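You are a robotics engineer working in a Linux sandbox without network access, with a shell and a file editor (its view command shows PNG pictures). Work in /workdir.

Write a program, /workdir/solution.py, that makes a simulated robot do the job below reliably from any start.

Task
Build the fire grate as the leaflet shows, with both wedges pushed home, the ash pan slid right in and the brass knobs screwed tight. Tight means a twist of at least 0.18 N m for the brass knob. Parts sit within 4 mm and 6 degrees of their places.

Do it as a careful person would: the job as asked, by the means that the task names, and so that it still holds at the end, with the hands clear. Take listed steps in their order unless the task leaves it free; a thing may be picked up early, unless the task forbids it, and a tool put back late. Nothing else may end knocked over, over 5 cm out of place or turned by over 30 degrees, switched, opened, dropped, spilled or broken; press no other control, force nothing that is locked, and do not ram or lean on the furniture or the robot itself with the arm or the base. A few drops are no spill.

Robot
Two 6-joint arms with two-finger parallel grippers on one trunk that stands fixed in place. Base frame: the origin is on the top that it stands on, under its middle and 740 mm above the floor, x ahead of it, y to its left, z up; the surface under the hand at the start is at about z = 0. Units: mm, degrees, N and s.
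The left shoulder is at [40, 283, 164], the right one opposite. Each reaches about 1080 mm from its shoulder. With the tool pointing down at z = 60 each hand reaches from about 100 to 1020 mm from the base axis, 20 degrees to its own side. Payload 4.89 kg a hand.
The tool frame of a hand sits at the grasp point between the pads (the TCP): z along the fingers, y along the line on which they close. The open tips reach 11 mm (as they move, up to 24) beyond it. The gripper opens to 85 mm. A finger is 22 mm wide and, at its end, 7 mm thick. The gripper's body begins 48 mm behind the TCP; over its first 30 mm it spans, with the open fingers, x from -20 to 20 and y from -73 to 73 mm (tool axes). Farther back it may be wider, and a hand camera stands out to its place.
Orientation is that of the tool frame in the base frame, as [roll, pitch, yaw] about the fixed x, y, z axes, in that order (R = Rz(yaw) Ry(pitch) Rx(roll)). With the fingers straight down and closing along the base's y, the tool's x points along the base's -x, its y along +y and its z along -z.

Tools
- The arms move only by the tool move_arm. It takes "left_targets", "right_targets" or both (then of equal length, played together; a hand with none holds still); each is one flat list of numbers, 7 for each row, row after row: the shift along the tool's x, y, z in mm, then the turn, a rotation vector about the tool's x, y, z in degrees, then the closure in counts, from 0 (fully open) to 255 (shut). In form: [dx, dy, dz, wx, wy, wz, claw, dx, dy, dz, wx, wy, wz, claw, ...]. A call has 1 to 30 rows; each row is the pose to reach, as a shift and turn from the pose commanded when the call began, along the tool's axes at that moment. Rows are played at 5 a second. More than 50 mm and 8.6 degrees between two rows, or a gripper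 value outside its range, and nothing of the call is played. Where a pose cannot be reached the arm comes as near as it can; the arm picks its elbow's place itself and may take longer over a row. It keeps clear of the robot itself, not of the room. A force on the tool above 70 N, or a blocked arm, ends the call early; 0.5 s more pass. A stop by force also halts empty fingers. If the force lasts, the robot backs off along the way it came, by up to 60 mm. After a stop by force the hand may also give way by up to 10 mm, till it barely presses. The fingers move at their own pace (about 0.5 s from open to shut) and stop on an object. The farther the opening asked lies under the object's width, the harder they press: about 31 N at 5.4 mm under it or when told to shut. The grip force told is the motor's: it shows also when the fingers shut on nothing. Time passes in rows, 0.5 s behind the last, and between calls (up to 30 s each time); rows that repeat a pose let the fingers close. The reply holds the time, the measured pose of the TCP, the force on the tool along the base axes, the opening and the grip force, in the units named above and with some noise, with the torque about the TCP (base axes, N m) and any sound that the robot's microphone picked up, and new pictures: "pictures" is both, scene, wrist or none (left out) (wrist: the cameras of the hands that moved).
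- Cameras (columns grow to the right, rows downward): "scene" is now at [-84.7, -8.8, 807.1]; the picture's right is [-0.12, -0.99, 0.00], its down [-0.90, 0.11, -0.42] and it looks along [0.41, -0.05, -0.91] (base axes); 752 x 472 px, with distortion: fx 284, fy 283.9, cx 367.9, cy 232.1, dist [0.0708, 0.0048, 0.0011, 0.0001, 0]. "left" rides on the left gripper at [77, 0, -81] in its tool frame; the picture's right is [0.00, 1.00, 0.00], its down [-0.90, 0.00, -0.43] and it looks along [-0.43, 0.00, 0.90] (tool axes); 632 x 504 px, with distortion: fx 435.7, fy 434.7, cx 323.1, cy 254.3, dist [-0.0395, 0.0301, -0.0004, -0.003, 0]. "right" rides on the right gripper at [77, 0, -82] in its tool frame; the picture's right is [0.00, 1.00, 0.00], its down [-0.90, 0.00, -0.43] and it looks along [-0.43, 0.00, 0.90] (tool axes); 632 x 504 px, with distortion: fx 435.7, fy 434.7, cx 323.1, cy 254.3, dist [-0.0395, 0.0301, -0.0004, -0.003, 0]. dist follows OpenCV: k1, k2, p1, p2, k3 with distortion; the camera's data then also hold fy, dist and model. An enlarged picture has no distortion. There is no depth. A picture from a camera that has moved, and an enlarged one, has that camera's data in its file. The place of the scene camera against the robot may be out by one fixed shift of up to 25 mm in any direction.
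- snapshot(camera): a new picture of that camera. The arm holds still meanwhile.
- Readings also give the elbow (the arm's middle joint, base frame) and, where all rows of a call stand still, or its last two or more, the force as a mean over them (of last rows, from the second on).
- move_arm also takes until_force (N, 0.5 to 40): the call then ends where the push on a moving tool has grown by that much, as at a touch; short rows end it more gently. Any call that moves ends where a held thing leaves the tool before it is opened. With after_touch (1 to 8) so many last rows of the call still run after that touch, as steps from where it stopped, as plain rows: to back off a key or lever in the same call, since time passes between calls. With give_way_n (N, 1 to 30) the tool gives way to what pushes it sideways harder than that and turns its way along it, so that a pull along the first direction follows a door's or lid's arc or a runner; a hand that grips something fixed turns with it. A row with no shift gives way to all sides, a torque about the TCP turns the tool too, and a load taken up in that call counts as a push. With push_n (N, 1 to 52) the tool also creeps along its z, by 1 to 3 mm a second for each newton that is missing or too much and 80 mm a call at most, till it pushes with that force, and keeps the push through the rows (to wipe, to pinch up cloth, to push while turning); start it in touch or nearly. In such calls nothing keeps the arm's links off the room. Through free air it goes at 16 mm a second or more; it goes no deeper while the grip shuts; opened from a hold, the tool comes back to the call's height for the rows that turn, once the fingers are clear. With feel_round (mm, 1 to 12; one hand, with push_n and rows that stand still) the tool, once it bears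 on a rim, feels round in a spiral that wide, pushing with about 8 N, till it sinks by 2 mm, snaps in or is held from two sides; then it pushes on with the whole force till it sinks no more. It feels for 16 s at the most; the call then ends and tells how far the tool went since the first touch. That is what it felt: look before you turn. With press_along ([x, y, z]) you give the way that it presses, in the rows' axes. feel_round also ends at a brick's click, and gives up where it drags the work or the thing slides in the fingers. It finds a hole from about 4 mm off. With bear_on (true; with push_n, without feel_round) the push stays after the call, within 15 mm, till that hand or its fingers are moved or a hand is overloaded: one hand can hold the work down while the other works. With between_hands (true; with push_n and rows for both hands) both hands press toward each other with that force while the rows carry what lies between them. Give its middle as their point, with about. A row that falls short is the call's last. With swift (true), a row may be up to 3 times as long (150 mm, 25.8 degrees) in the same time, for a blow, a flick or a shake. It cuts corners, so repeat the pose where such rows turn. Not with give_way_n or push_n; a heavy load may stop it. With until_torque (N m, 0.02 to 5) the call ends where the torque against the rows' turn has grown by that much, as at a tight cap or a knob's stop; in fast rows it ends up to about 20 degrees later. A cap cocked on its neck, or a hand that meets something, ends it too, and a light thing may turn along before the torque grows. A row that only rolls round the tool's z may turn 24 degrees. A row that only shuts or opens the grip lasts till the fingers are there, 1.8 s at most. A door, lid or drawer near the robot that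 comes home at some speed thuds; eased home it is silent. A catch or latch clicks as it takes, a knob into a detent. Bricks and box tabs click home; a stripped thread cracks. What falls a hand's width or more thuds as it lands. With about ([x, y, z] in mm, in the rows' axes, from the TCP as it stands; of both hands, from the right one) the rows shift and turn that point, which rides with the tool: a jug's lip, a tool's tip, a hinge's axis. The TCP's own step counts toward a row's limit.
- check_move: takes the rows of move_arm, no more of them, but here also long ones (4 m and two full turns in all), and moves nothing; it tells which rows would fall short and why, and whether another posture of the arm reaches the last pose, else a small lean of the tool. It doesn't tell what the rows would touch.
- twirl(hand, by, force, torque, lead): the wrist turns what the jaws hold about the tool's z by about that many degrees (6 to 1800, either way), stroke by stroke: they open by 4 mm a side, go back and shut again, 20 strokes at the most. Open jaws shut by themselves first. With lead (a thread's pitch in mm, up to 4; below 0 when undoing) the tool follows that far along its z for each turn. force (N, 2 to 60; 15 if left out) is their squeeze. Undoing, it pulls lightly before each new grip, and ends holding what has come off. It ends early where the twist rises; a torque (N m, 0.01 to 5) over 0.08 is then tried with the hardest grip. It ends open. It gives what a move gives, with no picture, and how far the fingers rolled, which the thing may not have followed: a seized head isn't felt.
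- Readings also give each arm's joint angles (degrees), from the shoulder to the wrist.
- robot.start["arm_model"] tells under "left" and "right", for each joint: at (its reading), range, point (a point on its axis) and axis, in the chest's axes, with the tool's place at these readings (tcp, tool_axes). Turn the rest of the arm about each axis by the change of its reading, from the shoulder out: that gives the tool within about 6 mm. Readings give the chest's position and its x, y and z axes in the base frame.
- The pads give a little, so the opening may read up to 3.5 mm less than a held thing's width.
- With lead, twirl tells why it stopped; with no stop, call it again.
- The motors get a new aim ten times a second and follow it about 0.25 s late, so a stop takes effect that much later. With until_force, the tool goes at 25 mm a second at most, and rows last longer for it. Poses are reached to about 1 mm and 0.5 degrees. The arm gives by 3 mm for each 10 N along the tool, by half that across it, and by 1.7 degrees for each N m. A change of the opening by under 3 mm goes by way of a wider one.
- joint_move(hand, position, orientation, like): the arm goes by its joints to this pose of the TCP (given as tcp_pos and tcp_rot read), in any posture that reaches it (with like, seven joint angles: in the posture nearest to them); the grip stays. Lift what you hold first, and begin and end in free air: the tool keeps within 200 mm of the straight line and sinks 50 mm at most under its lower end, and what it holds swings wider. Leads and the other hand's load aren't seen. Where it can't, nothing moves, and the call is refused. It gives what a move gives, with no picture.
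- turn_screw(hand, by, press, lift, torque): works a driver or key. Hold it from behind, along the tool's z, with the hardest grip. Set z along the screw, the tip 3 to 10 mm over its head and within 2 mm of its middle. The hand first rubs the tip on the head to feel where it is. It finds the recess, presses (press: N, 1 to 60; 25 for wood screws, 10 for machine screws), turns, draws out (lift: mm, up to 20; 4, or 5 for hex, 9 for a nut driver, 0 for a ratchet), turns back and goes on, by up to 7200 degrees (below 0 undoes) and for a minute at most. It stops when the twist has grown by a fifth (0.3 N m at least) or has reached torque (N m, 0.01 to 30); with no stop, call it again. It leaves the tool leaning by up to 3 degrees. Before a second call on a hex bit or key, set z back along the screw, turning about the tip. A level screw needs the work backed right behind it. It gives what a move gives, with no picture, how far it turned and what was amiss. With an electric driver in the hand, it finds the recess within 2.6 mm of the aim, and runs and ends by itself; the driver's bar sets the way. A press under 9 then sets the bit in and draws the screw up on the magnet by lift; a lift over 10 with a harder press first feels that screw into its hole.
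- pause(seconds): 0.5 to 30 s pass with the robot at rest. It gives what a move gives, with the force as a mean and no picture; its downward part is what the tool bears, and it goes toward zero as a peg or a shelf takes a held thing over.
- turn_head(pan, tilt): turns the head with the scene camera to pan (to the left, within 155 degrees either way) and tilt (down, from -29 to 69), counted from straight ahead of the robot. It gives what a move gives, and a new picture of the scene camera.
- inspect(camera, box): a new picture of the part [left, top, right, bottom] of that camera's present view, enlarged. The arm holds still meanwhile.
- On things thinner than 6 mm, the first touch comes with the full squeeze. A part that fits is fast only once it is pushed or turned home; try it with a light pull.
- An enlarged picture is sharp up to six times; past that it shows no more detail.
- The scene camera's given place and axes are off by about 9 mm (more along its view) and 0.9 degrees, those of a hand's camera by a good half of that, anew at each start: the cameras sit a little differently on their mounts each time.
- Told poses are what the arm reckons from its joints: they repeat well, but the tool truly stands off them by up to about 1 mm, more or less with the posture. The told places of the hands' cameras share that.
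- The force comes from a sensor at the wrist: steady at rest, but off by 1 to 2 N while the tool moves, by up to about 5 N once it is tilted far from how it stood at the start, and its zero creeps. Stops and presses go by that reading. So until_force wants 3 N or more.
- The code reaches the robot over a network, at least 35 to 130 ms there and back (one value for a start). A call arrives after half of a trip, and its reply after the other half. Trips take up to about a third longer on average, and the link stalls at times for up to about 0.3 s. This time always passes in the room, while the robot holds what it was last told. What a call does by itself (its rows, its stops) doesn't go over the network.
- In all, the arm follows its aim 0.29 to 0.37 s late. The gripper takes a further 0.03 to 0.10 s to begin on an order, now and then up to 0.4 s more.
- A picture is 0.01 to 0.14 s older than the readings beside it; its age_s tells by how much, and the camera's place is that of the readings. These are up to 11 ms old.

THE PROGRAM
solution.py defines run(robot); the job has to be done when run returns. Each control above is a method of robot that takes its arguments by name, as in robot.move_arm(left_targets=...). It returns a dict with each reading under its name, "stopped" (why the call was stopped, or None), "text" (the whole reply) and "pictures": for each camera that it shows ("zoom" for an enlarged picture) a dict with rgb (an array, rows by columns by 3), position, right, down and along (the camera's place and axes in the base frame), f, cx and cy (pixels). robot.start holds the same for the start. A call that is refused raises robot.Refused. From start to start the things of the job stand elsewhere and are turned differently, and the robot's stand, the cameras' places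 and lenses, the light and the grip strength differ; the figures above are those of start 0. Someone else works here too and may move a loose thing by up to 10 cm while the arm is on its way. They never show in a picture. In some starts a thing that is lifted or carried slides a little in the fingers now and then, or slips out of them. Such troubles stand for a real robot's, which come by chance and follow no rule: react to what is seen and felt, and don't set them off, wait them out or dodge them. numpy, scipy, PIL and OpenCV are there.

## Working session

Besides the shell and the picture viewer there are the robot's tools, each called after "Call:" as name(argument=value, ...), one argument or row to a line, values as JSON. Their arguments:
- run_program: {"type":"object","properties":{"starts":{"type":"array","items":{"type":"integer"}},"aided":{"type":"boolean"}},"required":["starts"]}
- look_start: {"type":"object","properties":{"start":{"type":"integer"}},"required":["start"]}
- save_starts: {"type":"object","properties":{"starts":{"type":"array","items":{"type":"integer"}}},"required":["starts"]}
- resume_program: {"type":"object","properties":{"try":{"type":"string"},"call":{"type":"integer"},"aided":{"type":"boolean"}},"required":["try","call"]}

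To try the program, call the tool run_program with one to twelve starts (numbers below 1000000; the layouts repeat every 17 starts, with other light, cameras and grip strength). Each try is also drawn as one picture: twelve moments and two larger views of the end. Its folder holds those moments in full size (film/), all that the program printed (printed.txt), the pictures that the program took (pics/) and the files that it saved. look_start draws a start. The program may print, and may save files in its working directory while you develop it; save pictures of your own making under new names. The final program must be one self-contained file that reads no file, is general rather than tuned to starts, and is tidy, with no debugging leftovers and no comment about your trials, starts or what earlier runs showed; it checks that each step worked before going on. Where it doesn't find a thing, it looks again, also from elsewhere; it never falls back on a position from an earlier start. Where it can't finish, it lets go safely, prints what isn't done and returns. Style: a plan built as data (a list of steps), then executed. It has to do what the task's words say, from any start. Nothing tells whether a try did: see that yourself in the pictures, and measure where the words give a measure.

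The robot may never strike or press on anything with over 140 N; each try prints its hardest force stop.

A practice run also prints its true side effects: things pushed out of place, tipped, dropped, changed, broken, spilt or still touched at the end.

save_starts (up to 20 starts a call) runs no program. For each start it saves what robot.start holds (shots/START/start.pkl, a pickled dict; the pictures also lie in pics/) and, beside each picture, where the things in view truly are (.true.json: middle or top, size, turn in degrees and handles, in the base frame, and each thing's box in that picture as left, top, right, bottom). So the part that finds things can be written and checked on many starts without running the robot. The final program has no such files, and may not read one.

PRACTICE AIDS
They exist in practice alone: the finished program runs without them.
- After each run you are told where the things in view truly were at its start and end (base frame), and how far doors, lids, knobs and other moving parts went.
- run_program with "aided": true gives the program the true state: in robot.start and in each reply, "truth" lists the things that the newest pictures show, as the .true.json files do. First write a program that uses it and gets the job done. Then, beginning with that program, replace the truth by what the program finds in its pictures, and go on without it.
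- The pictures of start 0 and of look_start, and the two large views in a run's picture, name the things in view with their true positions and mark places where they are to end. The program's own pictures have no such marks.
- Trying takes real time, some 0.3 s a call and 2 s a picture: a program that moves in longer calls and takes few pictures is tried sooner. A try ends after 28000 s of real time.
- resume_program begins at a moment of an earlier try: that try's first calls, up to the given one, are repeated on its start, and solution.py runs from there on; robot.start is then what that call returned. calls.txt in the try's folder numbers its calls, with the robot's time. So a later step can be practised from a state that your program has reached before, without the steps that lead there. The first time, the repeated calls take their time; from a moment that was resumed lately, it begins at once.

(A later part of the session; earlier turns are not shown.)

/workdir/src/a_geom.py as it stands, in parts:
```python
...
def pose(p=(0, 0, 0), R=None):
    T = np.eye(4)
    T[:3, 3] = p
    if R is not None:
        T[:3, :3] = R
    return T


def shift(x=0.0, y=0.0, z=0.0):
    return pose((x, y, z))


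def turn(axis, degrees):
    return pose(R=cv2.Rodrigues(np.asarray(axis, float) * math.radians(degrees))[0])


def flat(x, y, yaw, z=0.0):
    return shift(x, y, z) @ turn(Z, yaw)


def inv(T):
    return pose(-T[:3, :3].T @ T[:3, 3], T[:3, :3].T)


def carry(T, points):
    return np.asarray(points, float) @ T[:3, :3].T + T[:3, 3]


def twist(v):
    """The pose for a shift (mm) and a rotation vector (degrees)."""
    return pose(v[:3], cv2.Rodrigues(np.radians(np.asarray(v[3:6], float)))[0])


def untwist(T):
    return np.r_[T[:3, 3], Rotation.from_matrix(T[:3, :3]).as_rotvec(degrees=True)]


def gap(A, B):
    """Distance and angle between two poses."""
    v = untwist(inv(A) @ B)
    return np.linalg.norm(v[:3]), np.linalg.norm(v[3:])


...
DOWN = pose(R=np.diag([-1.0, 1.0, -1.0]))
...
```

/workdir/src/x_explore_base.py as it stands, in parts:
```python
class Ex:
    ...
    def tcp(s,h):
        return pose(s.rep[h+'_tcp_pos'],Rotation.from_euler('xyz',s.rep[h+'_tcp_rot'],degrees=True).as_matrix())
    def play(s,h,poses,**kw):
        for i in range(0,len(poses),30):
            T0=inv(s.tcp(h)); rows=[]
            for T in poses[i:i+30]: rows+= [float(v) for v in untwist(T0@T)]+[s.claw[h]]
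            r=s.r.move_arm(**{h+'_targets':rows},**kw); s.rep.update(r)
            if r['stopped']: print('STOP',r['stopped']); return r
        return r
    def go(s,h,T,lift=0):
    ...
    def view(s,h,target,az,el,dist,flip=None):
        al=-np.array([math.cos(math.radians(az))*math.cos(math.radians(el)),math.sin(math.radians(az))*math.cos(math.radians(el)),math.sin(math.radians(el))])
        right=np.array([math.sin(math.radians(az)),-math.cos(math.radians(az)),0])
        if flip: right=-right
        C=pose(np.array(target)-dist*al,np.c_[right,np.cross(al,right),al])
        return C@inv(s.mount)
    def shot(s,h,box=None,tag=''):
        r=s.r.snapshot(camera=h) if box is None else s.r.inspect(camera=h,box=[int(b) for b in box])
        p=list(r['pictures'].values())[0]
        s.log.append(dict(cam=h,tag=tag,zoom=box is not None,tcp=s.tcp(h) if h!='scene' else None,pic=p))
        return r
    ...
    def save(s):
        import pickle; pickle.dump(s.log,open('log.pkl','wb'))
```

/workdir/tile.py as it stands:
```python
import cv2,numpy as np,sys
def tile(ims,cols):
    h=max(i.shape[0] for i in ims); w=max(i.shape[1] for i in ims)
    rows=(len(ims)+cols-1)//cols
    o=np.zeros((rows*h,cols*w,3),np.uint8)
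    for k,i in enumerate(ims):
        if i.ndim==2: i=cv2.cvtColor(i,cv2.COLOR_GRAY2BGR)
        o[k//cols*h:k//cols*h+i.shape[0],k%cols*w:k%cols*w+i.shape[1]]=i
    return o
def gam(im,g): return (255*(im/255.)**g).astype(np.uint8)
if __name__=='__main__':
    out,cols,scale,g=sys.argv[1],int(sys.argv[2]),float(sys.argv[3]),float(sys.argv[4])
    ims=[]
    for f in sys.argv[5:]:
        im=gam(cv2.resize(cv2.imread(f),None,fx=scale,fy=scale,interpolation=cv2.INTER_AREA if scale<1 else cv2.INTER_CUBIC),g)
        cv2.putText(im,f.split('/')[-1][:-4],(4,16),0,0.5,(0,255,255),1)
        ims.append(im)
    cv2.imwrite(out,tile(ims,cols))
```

View /workdir/v/a.png

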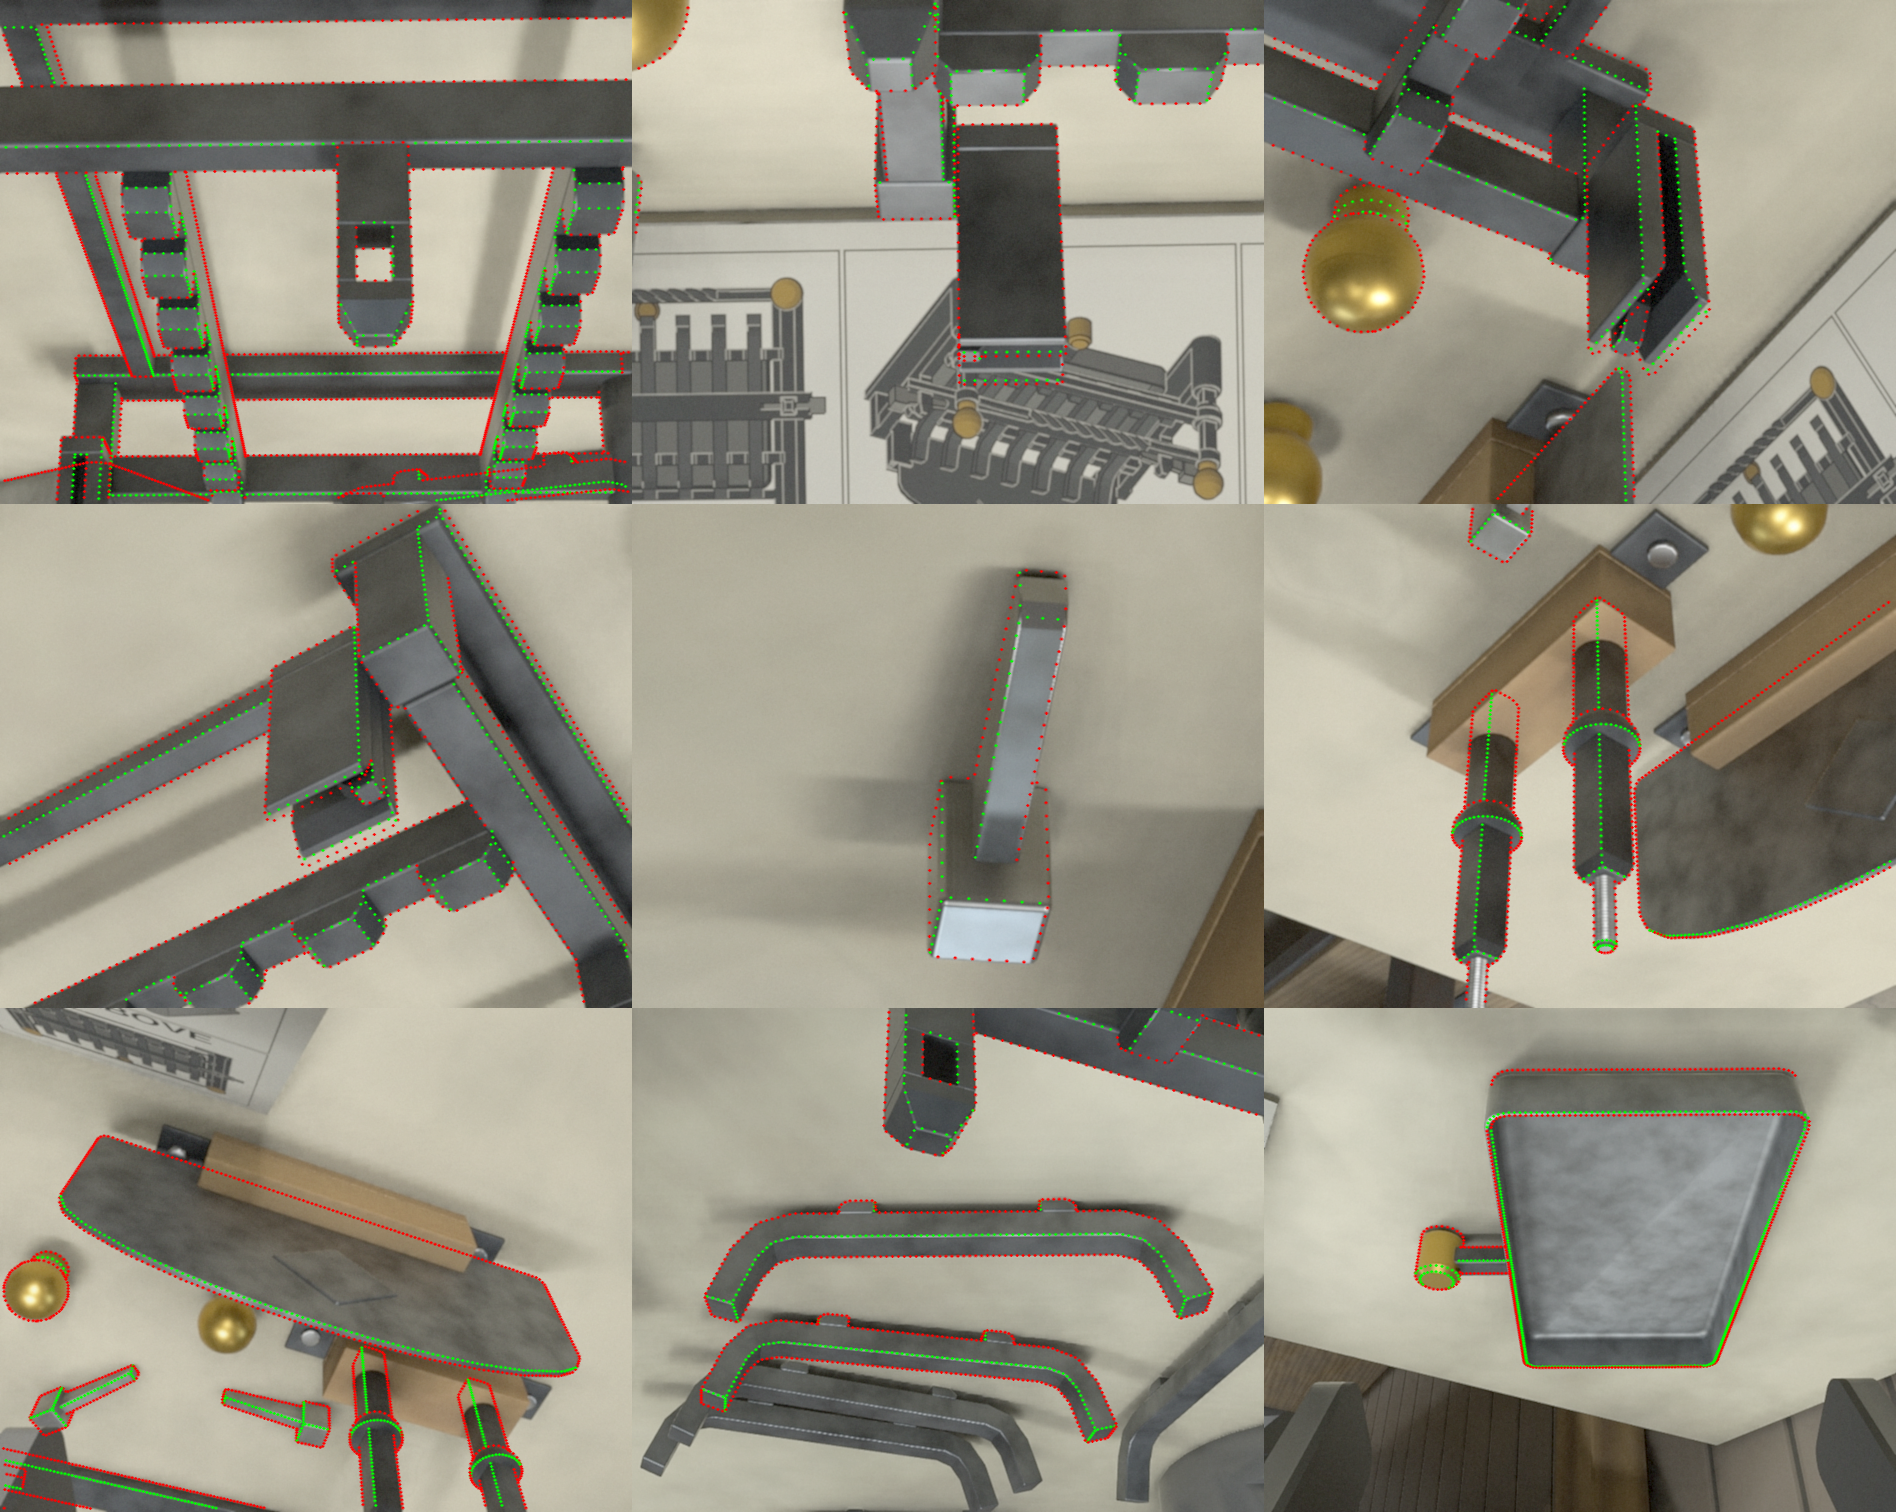

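```bash
cd /workdir; cat >> src/x_explore_base.py <<'E'
    def line(s,h,T,step=30,hold=1,**kw):
        A=s.tcp(h); v=untwist(inv(A)@T); d,a=gap(A,T); n=int(max(d/step,a/7))+1
        return s.play(h,[A@twist(v*t) for t in np.linspace(0,1,n+1)[1:]]+[T]*hold,**kw)
    def rel(s,h,v,n=1,hold=0,**kw):
        rows=[]
        for t in list(np.linspace(0,1,n+1)[1:])+[1]*hold: rows+=[float(a*t) for a in list(v)+[0]*(6-len(v))]+[s.claw[h]]
        r=s.r.move_arm(**{h+'_targets':rows},**kw); s.rep.update(r); return r
    def grip(s,h,w):
        s.claw[h]=int(round(np.clip(255*(1-w/85),0,255))); return s.rel(h,[0],1,1)
    def st(s,h,tag='',F=None):
        r=s.rep; p=r[h+'_tcp_pos'] if F is None else carry(inv(F),r[h+'_tcp_pos']).round(1).tolist()
        extra=[l for l in r['text'].split('\n') if not l.startswith(('left_','right_','time','chest','head','left joints','right joints','stops so'))]
        print(tag,'t',r['time'],p,r[h+'_tcp_rot'],'F',r[h+'_contact_force'],'M',r[h+'_wrist_torque'],'w',r[h+'_opening'],r[h+'_finger_force'],extra or '')
    def at(s,h,p,k,tag=''):
        if h=='scene':
            q=s.rep['pictures']['scene'] if 'scene' in s.rep.get('pictures',{}) else s.r.start['pictures']['scene']
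            C=pose(q['position'],np.c_[q['right'],q['down'],q['along']]); f,c,sz=q['f'],(q['cx'],q['cy']),(376,236)
        else: C=s.tcp(h)@s.mount; f,c,sz=435,(323,254),(316,252)
        l=carry(inv(C),p); u=np.clip(l[:2]/l[2]*f+c,np.array(sz)/k,np.array(sz)*(2-1/k))
        return s.shot(h,[u[0]-sz[0]/k,u[1]-sz[1]/k,u[0]+sz[0]/k,u[1]+sz[1]/k],tag)
E
cat > src/x2.py <<'E'

def run(robot):
    import time
    t0=time.time()
    e=Ex(robot)
    F=flat(372.03,31.66,-89.3)
    # gripper views
    e.go('left',flat(430,150,0,230)@turn(Z,90)@DOWN)
    tg=(430,150,270)
    e.go('right',e.view('right',tg,270,8,380))
    for w in (85,60,40,30,20,12,0):
        e.grip('left',w); e.st('left','claw %d'%e.claw['left'])
        if w in (85,30,12): e.at('right',tg,2,'grip')
    e.at('right',(430,150,400),1,'grip')
    e.grip('left',22); e.shot('left',None,'own')
    e.go('left',flat(430,150,0,230)@DOWN); e.at('right',(400,150,290),2,'grip')
    e.go('right',flat(450,-300,0,300)@DOWN)
    for pan,tilt in ((70,25),(-70,25),(150,30),(0,20),(-150,30)):
        r=robot.turn_head(pan=pan,tilt=tilt); e.log.append(dict(cam='scene',tag='room',zoom=False,pic=r['pictures']['scene']))
    r=robot.turn_head(pan=5.5,tilt=63.1)
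    # touch the table
    e.grip('left',12)
    e.go('left',flat(200,20,0,120)@DOWN); e.line('left',flat(200,20,0,40)@DOWN); e.st('left','above')
    for k in range(4): e.rel('left',[0.3,0,0],1,1); e.st('left','step')
    for k in range(3): e.rel('left',[-0.3,0.3,0],1,1); e.st('left','back')
    e.rel('left',[0,0,25],12,until_force=4); e.st('left','touch')
    e.rep.update(robot.pause(seconds=0.5)); e.st('left','pause'); print(e.rep['text'])
    e.rel('left',[0,0,-100],3)
    print(robot.check_move(left_targets=[100,280,100,0,0,0,0])['text'])
    print(robot.check_move(left_targets=[220,0,100,0,0,0,0, 0,0,0,0,0,0,0]))
    print('real',time.time()-t0)
    bars=[(189.74,131.44,81.44),(315.83,273.48,22.08),(302.31,352.34,10.04)]
    for b,slot in zip(bars,(93,62,31)):
        e.grip('left',22)
        B=flat(*b)
        e.go('left',B@shift(0,0,130)@DOWN); e.line('left',B@shift(-22 if slot==93 else 0,0,60)@DOWN); e.line('left',B@shift(-22 if slot==93 else 0,0,28)@DOWN,until_force=6); e.st('left','down',B)
        e.grip('left',0); e.st('left','grip',B)
        e.rel('left',[0,0,-120],4,2); e.st('left','up',B); e.shot('left',None,'held')
        G=inv(B)@e.tcp('left')@shift(0,0,120)
        P=F@flat(slot,0,90,43)
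        e.go('left',P@shift(0,0,77)@G); e.line('left',P@shift(0,0,14)@G); e.line('left',P@shift(0,0,12)@G); e.st('left','over',F)
        e.shot('left',None,'over'); e.at('scene',P[:3,3],4,'over')
        e.rel('left',[0,0,16],8,until_force=5); e.st('left','in',F)
        e.grip('left',20); e.st('left','open',F); e.rel('left',[0,0,-80],3)
    e.at('scene',F[:3,3],4,'end')
    print('real',time.time()-t0)
    e.save()
E
cat src/a_geom.py src/x_explore_base.py src/x2.py > solution.py
```

```text
(no output)
```

Call:
run_program(
  starts=[12],
  aided=true,
)

```text
start 12: the program ran to its end; ended at 136 s after 85 calls; force stops 0; side effects: none; picture: runs/004_start12/film.png
truly, at the start (base frame, mm): grate frame middle [367.0, 32.0, 44.0], turned -89.0 degrees; grate bar middle [313.0, 434.0, 20.0], turned -178.0 degrees; grate bar middle [307.0, 400.0, 20.0], turned 1.0 degrees; grate bar middle [190.0, 132.0, 20.0], turned 82.0 degrees; grate bar middle [186.0, 322.0, 20.0], turned 94.0 degrees; grate bar middle [302.0, 353.0, 20.0], turned 10.0 degrees; grate bar middle [316.0, 274.0, 20.0], turned 22.0 degrees; flat keeper middle [307.0, -273.0, 4.0], turned -88.0 degrees; bright wedge middle [373.0, -179.0, 9.0], turned 136.0 degrees; front post middle [445.0, -306.0, 69.0], turned -90.0 degrees; bright wedge middle [395.0, -273.0, 9.0], turned -87.0 degrees; front post middle [445.0, -364.0, 69.0], turned -90.0 degrees; plain rail middle [254.0, -273.0, 6.0], turned -90.0 degrees; twisted rail middle [132.0, -179.0, 6.0], turned -65.0 degrees; arched fireback middle [515.0, -260.0, 54.0], turned -90.0 degrees; ash pan middle [547.0, 353.0, 14.0], turned 34.0 degrees
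truly, at the end (base frame, mm): grate frame middle [367.0, 32.0, 44.0], turned -89.0 degrees; grate bar middle [313.0, 434.0, 20.0], turned -178.0 degrees; grate bar middle [235.0, 543.0, 20.0], turned -160.0 degrees; grate bar middle [307.0, 400.0, 20.0], turned 1.0 degrees; grate bar middle [373.0, -61.0, 63.0], turned 1.0 degrees; grate bar middle [186.0, 322.0, 20.0], turned 94.0 degrees; grate bar middle [372.0, 1.0, 63.0], turned 1.0 degrees; grate bar middle [373.0, -30.0, 63.0], turned 1.0 degrees; flat keeper middle [307.0, -273.0, 4.0], turned -88.0 degrees; bright wedge middle [373.0, -179.0, 9.0], turned 136.0 degrees; front post middle [445.0, -306.0, 69.0], turned -90.0 degrees; bright wedge middle [395.0, -273.0, 9.0], turned -87.0 degrees; front post middle [445.0, -364.0, 69.0], turned -90.0 degrees; plain rail middle [254.0, -273.0, 6.0], turned -90.0 degrees; twisted rail middle [132.0, -179.0, 6.0], turned -65.0 degrees; arched fireback middle [515.0, -260.0, 54.0], turned -90.0 degrees
: [8.0, 100.0]}], 'pictures': {}}
real 67.47765636444092
down t 73.3 [-22.2, -0.4, 27.7] [179.8, 0.2, -98.6] F [-0.2, 0.0, 0.1] M [-0.01, -0.04, 0.02] w 22.0 0.1 
grip t 74.7 [-22.2, -0.4, 27.7] [179.9, -0.1, -98.6] F [0.4, -0.1, 0.4] M [0.02, -0.01, 0.0] w 12.0 43.0 
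up t 76.7 [-22.2, -1.2, 147.7] [179.9, -0.2, -98.6] F [0.2, 0.4, -2.3] M [-0.1, 0.04, -0.01] w 12.0 42.9 
over t 83.2 [93.8, -22.9, 82.5] [-179.8, -0.2, -179.3] F [0.3, 0.2, -2.0] M [-0.02, 0.09, 0.01] w 12.0 43.1 
in t 85.6 [93.3, -22.5, 71.0] [-179.8, -0.3, -179.3] F [0.8, 0.9, -2.2] M [-0.03, 0.05, 0.06] w 12.0 43.0 ["stopped in row 8 (left hand): the force on the tool changed by as much as was asked; the commanded pose now lies on the row's line, as far along as the tool got"]
open t 86.9 [94.4, -22.7, 71.2] [-179.8, -0.3, -179.3] F [-0.2, 0.3, -0.4] M [-0.04, -0.02, 0.01] w 20.4 0.0 
down t 97.1 [-0.2, -0.1, 27.8] [-180.0, 0.2, -157.8] F [0.1, 0.2, 0.2] M [-0.03, 0.01, 0.01] w 22.4 0.2 
grip t 98.5 [-0.3, -0.2, 27.9] [-180.0, 0.2, -157.8] F [0.2, -0.2, 0.2] M [-0.02, 0.06, 0.01] w 12.0 43.0 
up t 100.5 [-0.2, -0.2, 147.7] [-180.0, 0.2, -157.8] F [-0.2, 0.5, -2.4] M [-0.07, -0.03, -0.02] w 12.0 42.5 
over t 106.3 [62.4, 0.1, 83.3] [179.9, 0.3, -179.5] F [0.1, 0.5, -2.0] M [-0.07, 0.03, 0.01] w 12.0 42.3 
in t 108.5 [62.1, 0.2, 73.1] [179.9, 0.3, -179.5] F [-0.2, 0.4, -2.3] M [-0.01, -0.02, 0.03] w 12.0 42.9 ["stopped in row 7 (left hand): the force on the tool changed by as much as was asked; the commanded pose now lies on the row's line, as far along as the tool got"]
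open t 109.9 [62.1, 0.2, 73.1] [179.9, 0.3, -179.5] F [0.0, 0.2, -0.3] M [-0.02, -0.01, 0.02] w 20.4 0.1 
down t 120.6 [-0.2, -0.4, 28.6] [179.8, 0.0, -170.2] F [0.0, 0.4, 0.1] M [-0.06, 0.0, 0.01] w 22.4 0.0 
grip t 122.0 [-0.3, -0.4, 28.7] [179.8, 0.0, -170.2] F [-0.2, 0.3, 0.3] M [-0.07, 0.05, 0.01] w 12.0 42.4 
up t 124.0 [-1.1, -0.4, 148.2] [179.8, 0.0, -170.2] F [-0.2, 0.4, -2.4] M [-0.05, -0.04, -0.02] w 12.0 43.0 
over t 130.4 [31.0, -1.1, 82.9] [179.8, -0.3, -179.5] F [0.0, 0.4, -1.9] M [-0.06, 0.01, 0.01] w 12.0 43.0 
in t 132.8 [31.0, -0.8, 71.9] [179.8, -0.3, -179.5] F [0.0, 0.3, -2.0] M [-0.05, -0.05, 0.03] w 12.0 42.3 ["stopped in row 8 (left hand): the force on the tool changed by as much as was asked; the commanded pose now lies on the row's line, as far along as the tool got"]
open t 134.1 [31.0, -0.8, 71.9] [179.8, -0.3, -179.5] F [-0.2, 0.3, -0.4] M [-0.04, -0.03, 0.0] w 20.4 0.0 
real 159.72156882286072
```

```bash
cd /workdir; R=$(ls -d runs/* | tail -1); cat $R/printed.txt | cut -c1-600; ls $R/pics/*.png | xargs -n1 basename | tr '\n' ' '
```

```text
claw 0 t 9.7 [430.0, 149.7, 230.1] [180.0, 0.1, -90.3] F [0.1, 0.3, -0.1] M [-0.04, 0.02, 0.02] w 85.2 0.1 
claw 75 t 11.2 [430.0, 149.7, 230.1] [180.0, 0.1, -90.3] F [0.1, 0.3, 0.2] M [-0.04, 0.03, 0.01] w 60.4 0.0 
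claw 135 t 12.5 [430.0, 149.7, 230.1] [180.0, 0.1, -90.3] F [0.3, 0.6, 0.3] M [-0.08, 0.04, 0.02] w 40.4 0.0 
claw 165 t 13.9 [430.0, 149.7, 230.1] [180.0, 0.1, -90.3] F [0.4, 0.6, 0.3] M [-0.07, 0.05, 0.01] w 30.4 0.1 
claw 195 t 15.4 [429.9, 149.7, 230.1] [180.0, 0.1, -90.3] F [0.1, 0.4, 0.2] M [-0.06, 0.03, 0.01] w 20.4 0.0 
claw 219 t 16.7 [430.0, 149.7, 230.1] [180.0, 0.1, -90.3] F [0.5, 0.2, 0.2] M [-0.04, 0.07, 0.02] w 12.4 0.1 
claw 255 t 18.2 [429.9, 149.6, 230.1] [180.0, 0.1, -90.3] F [0.4, 0.3, 0.3] M [-0.05, 0.07, 0.01] w 0.0 31.6 
above t 50.8 [200.1, 19.5, 39.8] [-179.9, -0.1, -179.7] F [-0.1, 0.2, 0.1] M [-0.05, -0.03, 0.01] w 12.0 0.0 
step t 52.0 [200.1, 19.6, 39.9] [-179.8, -0.1, -179.7] F [0.2, 0.3, 0.1] M [-0.06, 0.02, 0.01] w 12.0 0.0 
step t 53.1 [200.1, 19.6, 39.8] [-179.8, -0.1, -179.7] F [0.0, 0.4, -0.1] M [-0.06, 0.0, 0.02] w 12.0 0.0 
step t 54.3 [198.9, 19.4, 39.9] [-179.8, -0.1, -179.7] F [0.1, 0.3, 0.1] M [-0.05, 0.03, 0.02] w 12.0 0.0 
step t 55.7 [198.9, 19.4, 39.9] [-179.8, -0.1, -179.7] F [0.0, 0.2, 0.0] M [-0.04, 0.02, 0.02] w 12.0 0.0 
back t 56.9 [198.9, 19.4, 39.9] [-179.8, -0.1, -179.7] F [0.0, 0.5, 0.0] M [-0.07, 0.0, 0.03] w 12.0 0.1 
back t 58.0 [199.9, 20.4, 39.9] [-179.8, -0.1, -179.7] F [0.2, 0.2, 0.0] M [-0.02, 0.03, 0.0] w 12.0 0.0 
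back t 59.2 [199.9, 20.4, 39.8] [-179.8, -0.1, -179.7] F [-0.1, 0.2, 0.0] M [-0.03, -0.01, 0.0] w 12.0 0.0 
touch t 61.7 [199.6, 20.2, 24.2] [-179.9, -0.1, -179.7] F [0.3, 0.4, 1.0] M [-0.06, -0.02, 0.01] w 12.0 0.0 ["stopped in row 10 (left hand): the force on the tool changed by as much as was asked; the commanded pose now lies on the row's line, as far along as the tool got"]
pause t 62.8 [199.6, 20.2, 24.2] [-179.9, -0.1, -179.7] F [0.0, 0.4, 0.5] M [-0.04, -0.02, 0.01] w 12.0 0.1 
time: 62.8
left_tcp_pos: [199.6, 20.2, 24.2]
left_tcp_rot: [-179.9, -0.1, -179.7]
left_contact_force: [0.0, 0.4, 0.5]
left_mean force: [0.15, 0.51, 0.6]
left_wrist_torque: [-0.04, -0.02, 0.01]
left_opening: 12.0
left_finger_force: 0.1
left_joint angles: [52.2, 9.5, 0.0, 134.4, 143.9, 89.9, 52.5]
left_elbow: [96.9, 359.8, 583.0]
right_tcp_pos: [450.3, -300.0, 299.9]
right_tcp_rot: [-180.0, 0.3, -179.9]
right_contact_force: [0.1, 0.6, 0.3]
right_mean force: [0.06, 0.53, 0.25]
right_wrist_torque: [-0.08, 0.02, 0.0]
right_opening: 85.2
right_finger_force: 0.1
right_joint angles: [-2.1, -14.5, 0.0, 109.5, 95.3, 90.0, -2.2]
right_elbow: [-46.2, -409.0, 576.1]
chest position: [-0.0, 0.1, 164.2]
chest axes: [[1.0, 0.0, 0.0], [0.0, 1.0, 0.0], [0.0, 0.0, 1.0]]
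head pan, tilt: [5.5, 63.2]
left hand would fall short: row 1 (row 1: the arm would meet the robot's body; short by 102.0 mm and 0.0 degrees; no clear posture reaches the last pose from here; it does with the tool turned by [30.0, 0.0, 0.0] degrees about the base axes)
{'stopped': None, 'text': "left hand would fall short: row 1, 2 (row 1: the arm would meet the robot's body; short by 127.0 mm and 0.0 degrees; another posture of the arm reaches the last pose)", 'left hand would fall short': "row 1, 2 (row 1: the arm would meet the robot's body; short by 127.0 mm and 0.0 degrees; another posture of the arm reaches the last pose)", 'truth': [{'name': 'grate frame', 'centre': [367.0, 32.0, 44.0], 'size': [271.0, 211.0, 87.0], 'yaw': -89.0, 'tilt': 0, 'foot_top_z': [0.0, 87.0]}, {'name': 'grate bar', 'centre': [313.0, 434.0, 20.0], 'size': [159.0, 12.0, 41.0], '
real 67.47765636444092
down t 73.3 [-22.2, -0.4, 27.7] [179.8, 0.2, -98.6] F [-0.2, 0.0, 0.1] M [-0.01, -0.04, 0.02] w 22.0 0.1 
grip t 74.7 [-22.2, -0.4, 27.7] [179.9, -0.1, -98.6] F [0.4, -0.1, 0.4] M [0.02, -0.01, 0.0] w 12.0 43.0 
up t 76.7 [-22.2, -1.2, 147.7] [179.9, -0.2, -98.6] F [0.2, 0.4, -2.3] M [-0.1, 0.04, -0.01] w 12.0 42.9 
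over t 83.2 [93.8, -22.9, 82.5] [-179.8, -0.2, -179.3] F [0.3, 0.2, -2.0] M [-0.02, 0.09, 0.01] w 12.0 43.1 
in t 85.6 [93.3, -22.5, 71.0] [-179.8, -0.3, -179.3] F [0.8, 0.9, -2.2] M [-0.03, 0.05, 0.06] w 12.0 43.0 ["stopped in row 8 (left hand): the force on the tool changed by as much as was asked; the commanded pose now lies on the row's line, as far along as the tool got"]
open t 86.9 [94.4, -22.7, 71.2] [-179.8, -0.3, -179.3] F [-0.2, 0.3, -0.4] M [-0.04, -0.02, 0.01] w 20.4 0.0 
down t 97.1 [-0.2, -0.1, 27.8] [-180.0, 0.2, -157.8] F [0.1, 0.2, 0.2] M [-0.03, 0.01, 0.01] w 22.4 0.2 
grip t 98.5 [-0.3, -0.2, 27.9] [-180.0, 0.2, -157.8] F [0.2, -0.2, 0.2] M [-0.02, 0.06, 0.01] w 12.0 43.0 
up t 100.5 [-0.2, -0.2, 147.7] [-180.0, 0.2, -157.8] F [-0.2, 0.5, -2.4] M [-0.07, -0.03, -0.02] w 12.0 42.5 
over t 106.3 [62.4, 0.1, 83.3] [179.9, 0.3, -179.5] F [0.1, 0.5, -2.0] M [-0.07, 0.03, 0.01] w 12.0 42.3 
in t 108.5 [62.1, 0.2, 73.1] [179.9, 0.3, -179.5] F [-0.2, 0.4, -2.3] M [-0.01, -0.02, 0.03] w 12.0 42.9 ["stopped in row 7 (left hand): the force on the tool changed by as much as was asked; the commanded pose now lies on the row's line, as far along as the tool got"]
open t 109.9 [62.1, 0.2, 73.1] [179.9, 0.3, -179.5] F [0.0, 0.2, -0.3] M [-0.02, -0.01, 0.02] w 20.4 0.1 
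down t 120.6 [-0.2, -0.4, 28.6] [179.8, 0.0, -170.2] F [0.0, 0.4, 0.1] M [-0.06, 0.0, 0.01] w 22.4 0.0 
grip t 122.0 [-0.3, -0.4, 28.7] [179.8, 0.0, -170.2] F [-0.2, 0.3, 0.3] M [-0.07, 0.05, 0.01] w 12.0 42.4 
up t 124.0 [-1.1, -0.4, 148.2] [179.8, 0.0, -170.2] F [-0.2, 0.4, -2.4] M [-0.05, -0.04, -0.02] w 12.0 43.0 
over t 130.4 [31.0, -1.1, 82.9] [179.8, -0.3, -179.5] F [0.0, 0.4, -1.9] M [-0.06, 0.01, 0.01] w 12.0 43.0 
in t 132.8 [31.0, -0.8, 71.9] [179.8, -0.3, -179.5] F [0.0, 0.3, -2.0] M [-0.05, -0.05, 0.03] w 12.0 42.3 ["stopped in row 8 (left hand): the force on the tool changed by as much as was asked; the commanded pose now lies on the row's line, as far along as the tool got"]
open t 134.1 [31.0, -0.8, 71.9] [179.8, -0.3, -179.5] F [-0.2, 0.3, -0.4] M [-0.04, -0.03, 0.0] w 20.4 0.0 
real 159.72156882286072
000_left.png 000_right.png 000_scene.png 005_zoom.png 010_zoom.png 013_zoom.png 015_zoom.png 018_left.png 020_zoom.png 023_scene.png 024_scene.png 025_scene.png 026_scene.png 027_scene.png 028_scene.png 055_left.png 060_left.png 061_zoom.png 074_left.png 079_left.png 080_zoom.png 092_left.png 097_left.png 098_zoom.png 103_zoom.png 
```

```bash
cd /workdir; R=runs/004_start12/pics; python3 tile.py v/a.png 2 1 0.6 $R/023_scene.png $R/024_scene.png $R/025_scene.png $R/026_scene.png;  python3 tile.py v/b.png 3 1 0.55 $R/005_zoom.png $R/013_zoom.png $R/015_zoom.png $R/020_zoom.png $R/079_left.png $R/060_left.png
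```

```text
(no output)
```

View /workdir/v/a.png

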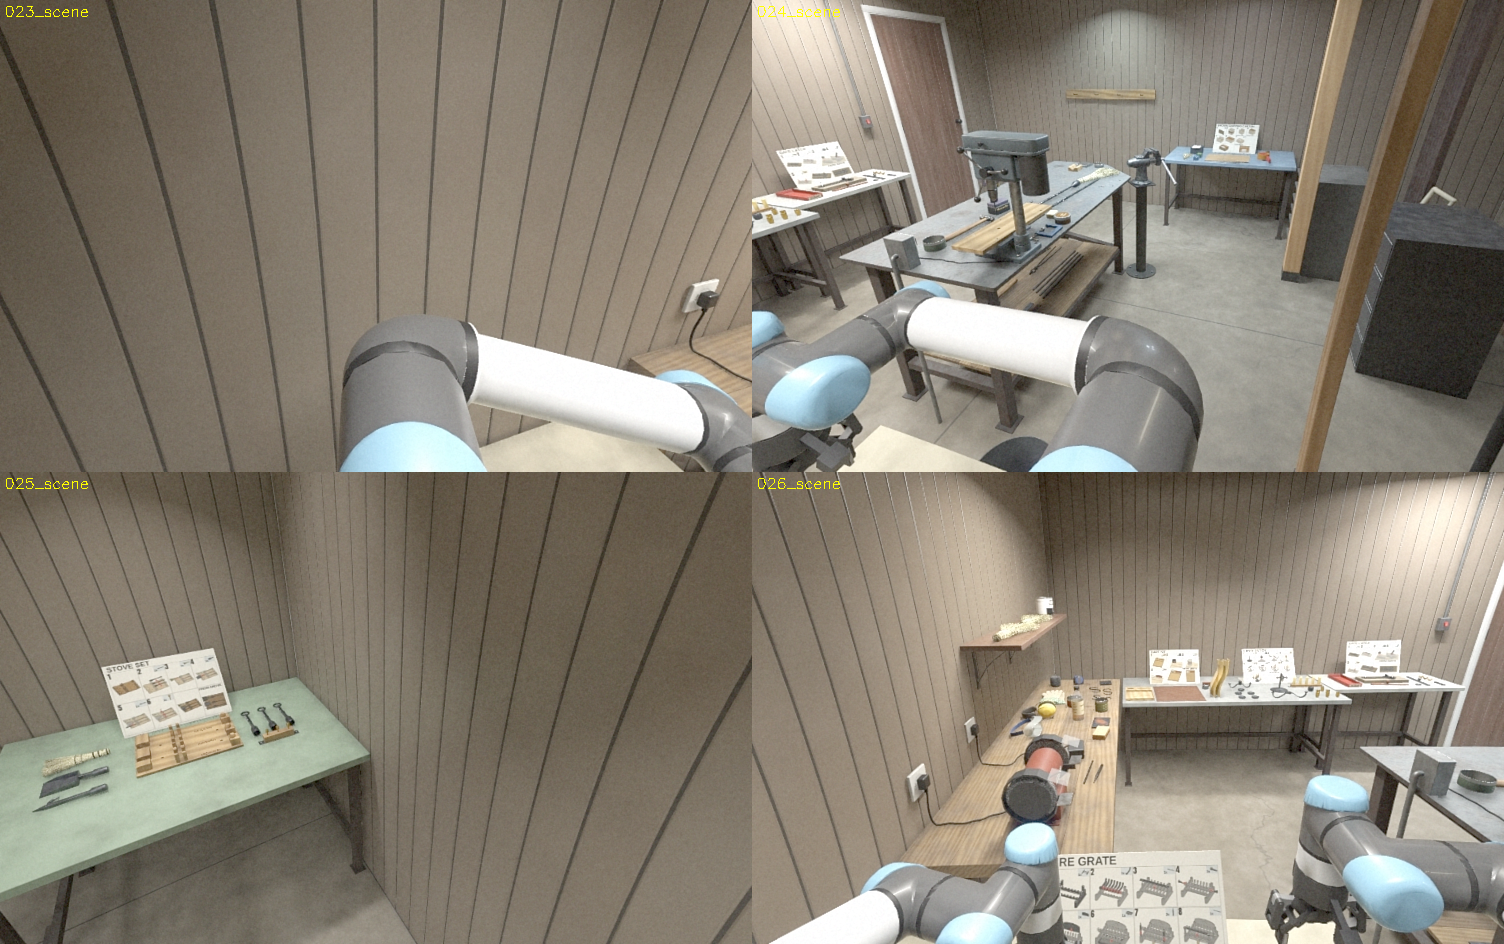

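View /workdir/v/b.png

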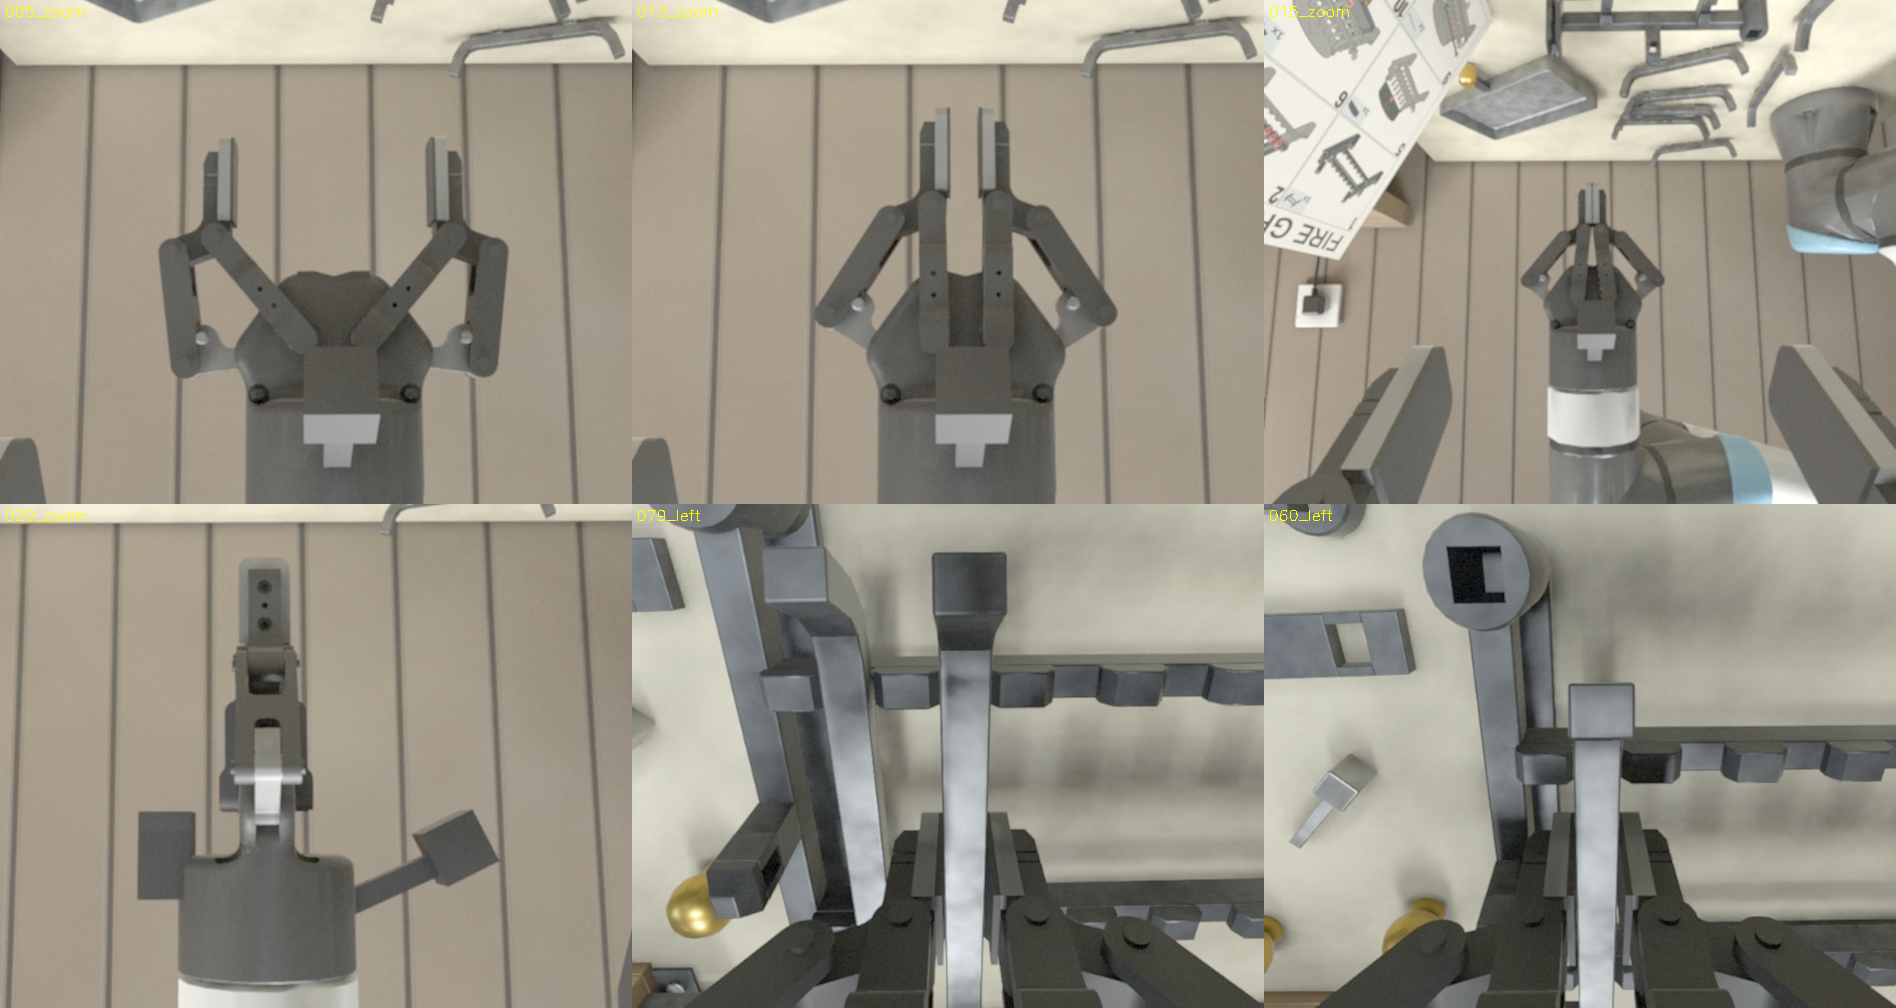

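```bash
cd /workdir; tail -3 runs/004_start12/calls.txt; cat >> src/x_explore_base.py <<'E'
    def fine(s,h,T,tol=0.35):
        errs=[]
        for k in range(5):
            v=untwist(inv(s.tcp(h))@T); errs.append(v.round(1).tolist())
            if np.hypot(*v[:2])<tol and abs(v[2])<.6 and abs(v[5])<.2: break
            rows=list(v+[0,0,-4,0,0,0])+[s.claw[h]]+list(v)+[s.claw[h]]
            s.rep.update(s.r.move_arm(**{h+'_targets':[float(a) for a in rows]}))
        print('  fine',errs)
    def pick(s,h,B,G,w,up=130,tag=''):
        s.grip(h,w); T=B@G
        s.go(h,shift(z=up)@T); s.line(h,shift(z=25)@T); s.line(h,T,until_force=6); s.grip(h,0); s.st(h,tag+' grip',B)
        s.line(h,shift(z=up)@T,hold=2); s.st(h,tag+' up',B)
    def over(s,h,T,up,gapz):
        s.go(h,shift(z=up)@T); s.line(h,shift(z=gapz)@T); s.fine(h,shift(z=gapz)@T)
E
sed -i "s/extra or '')/[x[:75] for x in extra] or '')/" src/x_explore_base.py
cat > src/x3.py <<'E'

def run(robot):
    e=Ex(robot); e.claw['left']=195
    e.rep.update(robot.snapshot(camera='scene')); robot.start['pictures']=e.rep['pictures']; e.rep.update(robot.pause(seconds=.5))
    F=flat(372.03,31.66,-89.3); Lh,Rh='left','right'
    for b,slot,ox in (((307,399.5,1),-93,-22),((313,433.5,2),0,0)):
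        G=shift(ox,0,28)@DOWN; P=F@flat(slot,0,90,43)
        e.pick(Lh,flat(*b),G,22,110,'bar'); e.over(Lh,P@G,70,12)
        e.rel(Lh,[0,0,16],8,until_force=5); e.st(Lh,'in',F); e.grip(Lh,20); e.rel(Lh,[0,0,-100],3)
    e.go(Lh,e.view(Lh,(370,30,70),100,32,420))
    G=shift(0,0,25.2)@DOWN; e.pick(Rh,flat(306.5,-273.4,-88),G,34,130,'keeper'); P=F@shift(z=58)
    e.over(Rh,P@G,70,32); e.shot(Rh); e.at(Lh,P[:3,3],2); e.at('scene',P[:3,3],4)
    e.rel(Rh,[0,0,38],15,until_force=8); e.st(Rh,'keeper in',F); e.grip(Rh,32); e.rel(Rh,[0,0,-80],3)
    for w,side in (((357.95,-165.2,-44.07),1),((396,-295.2,93.24),-1)):
        G=shift(-2,0,27)@turn(Z,180)@DOWN
        P=F@flat(side*145,0,90+90*side,66)
        e.pick(Rh,flat(*w),G,26,130,'wedge'); e.shot(Rh)
        e.over(Rh,P@shift(-36,0,1.5)@G,60,0); e.shot(Rh); e.at(Lh,P[:3,3],5)
        r=e.rel(Rh,[20,0,0],6,until_force=5); e.st(Rh,'wedge enter',F)
        if not r['stopped']:
            e.rel(Rh,[3,0,1.3],1); e.rel(Rh,[22,0,0],11,until_force=5); e.st(Rh,'wedge touch',F)
            for k in range(6): e.rel(Rh,[1,0,0],1,2); e.st(Rh,'wedge push',F)
        e.grip(Rh,26); e.st(Rh,'open',F); e.rel(Rh,[0,0,-80],3); e.shot(Rh)
    G=shift(0,0,88)@DOWN; e.rel(Rh,[0,0,-50],2)
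    e.pick(Rh,flat(515.2,-261,-90,8),G,20,130,'back'); P=F@shift(0,93,40)
    e.over(Rh,P@G,90,46); e.shot(Rh); e.at(Lh,P[:3,3]+(0,0,60),2); e.at('scene',P[:3,3]+(0,0,60),4)
    e.rel(Rh,[0,0,52],20,until_force=8); e.st(Rh,'back in',F); e.grip(Rh,20); e.rel(Rh,[0,0,-100],3)
    e.go(Rh,e.view(Rh,(-50,0,120),-25,15,520)); e.grip(Rh,85); e.shot(Rh,None,'mast')
    e.go(Rh,e.view(Rh,(-50,0,330),-50,0,520)); e.shot(Rh,None,'mast')
    e.go(Rh,flat(450,-300,0,300)@DOWN)
    e.at('scene',F[:3,3],4)
    e.save()
E
cat src/a_geom.py src/x_explore_base.py src/x3.py > solution.py
```

```text
83 134.1 s move_arm
84 135.5 s move_arm
85 135.6 s inspect
```

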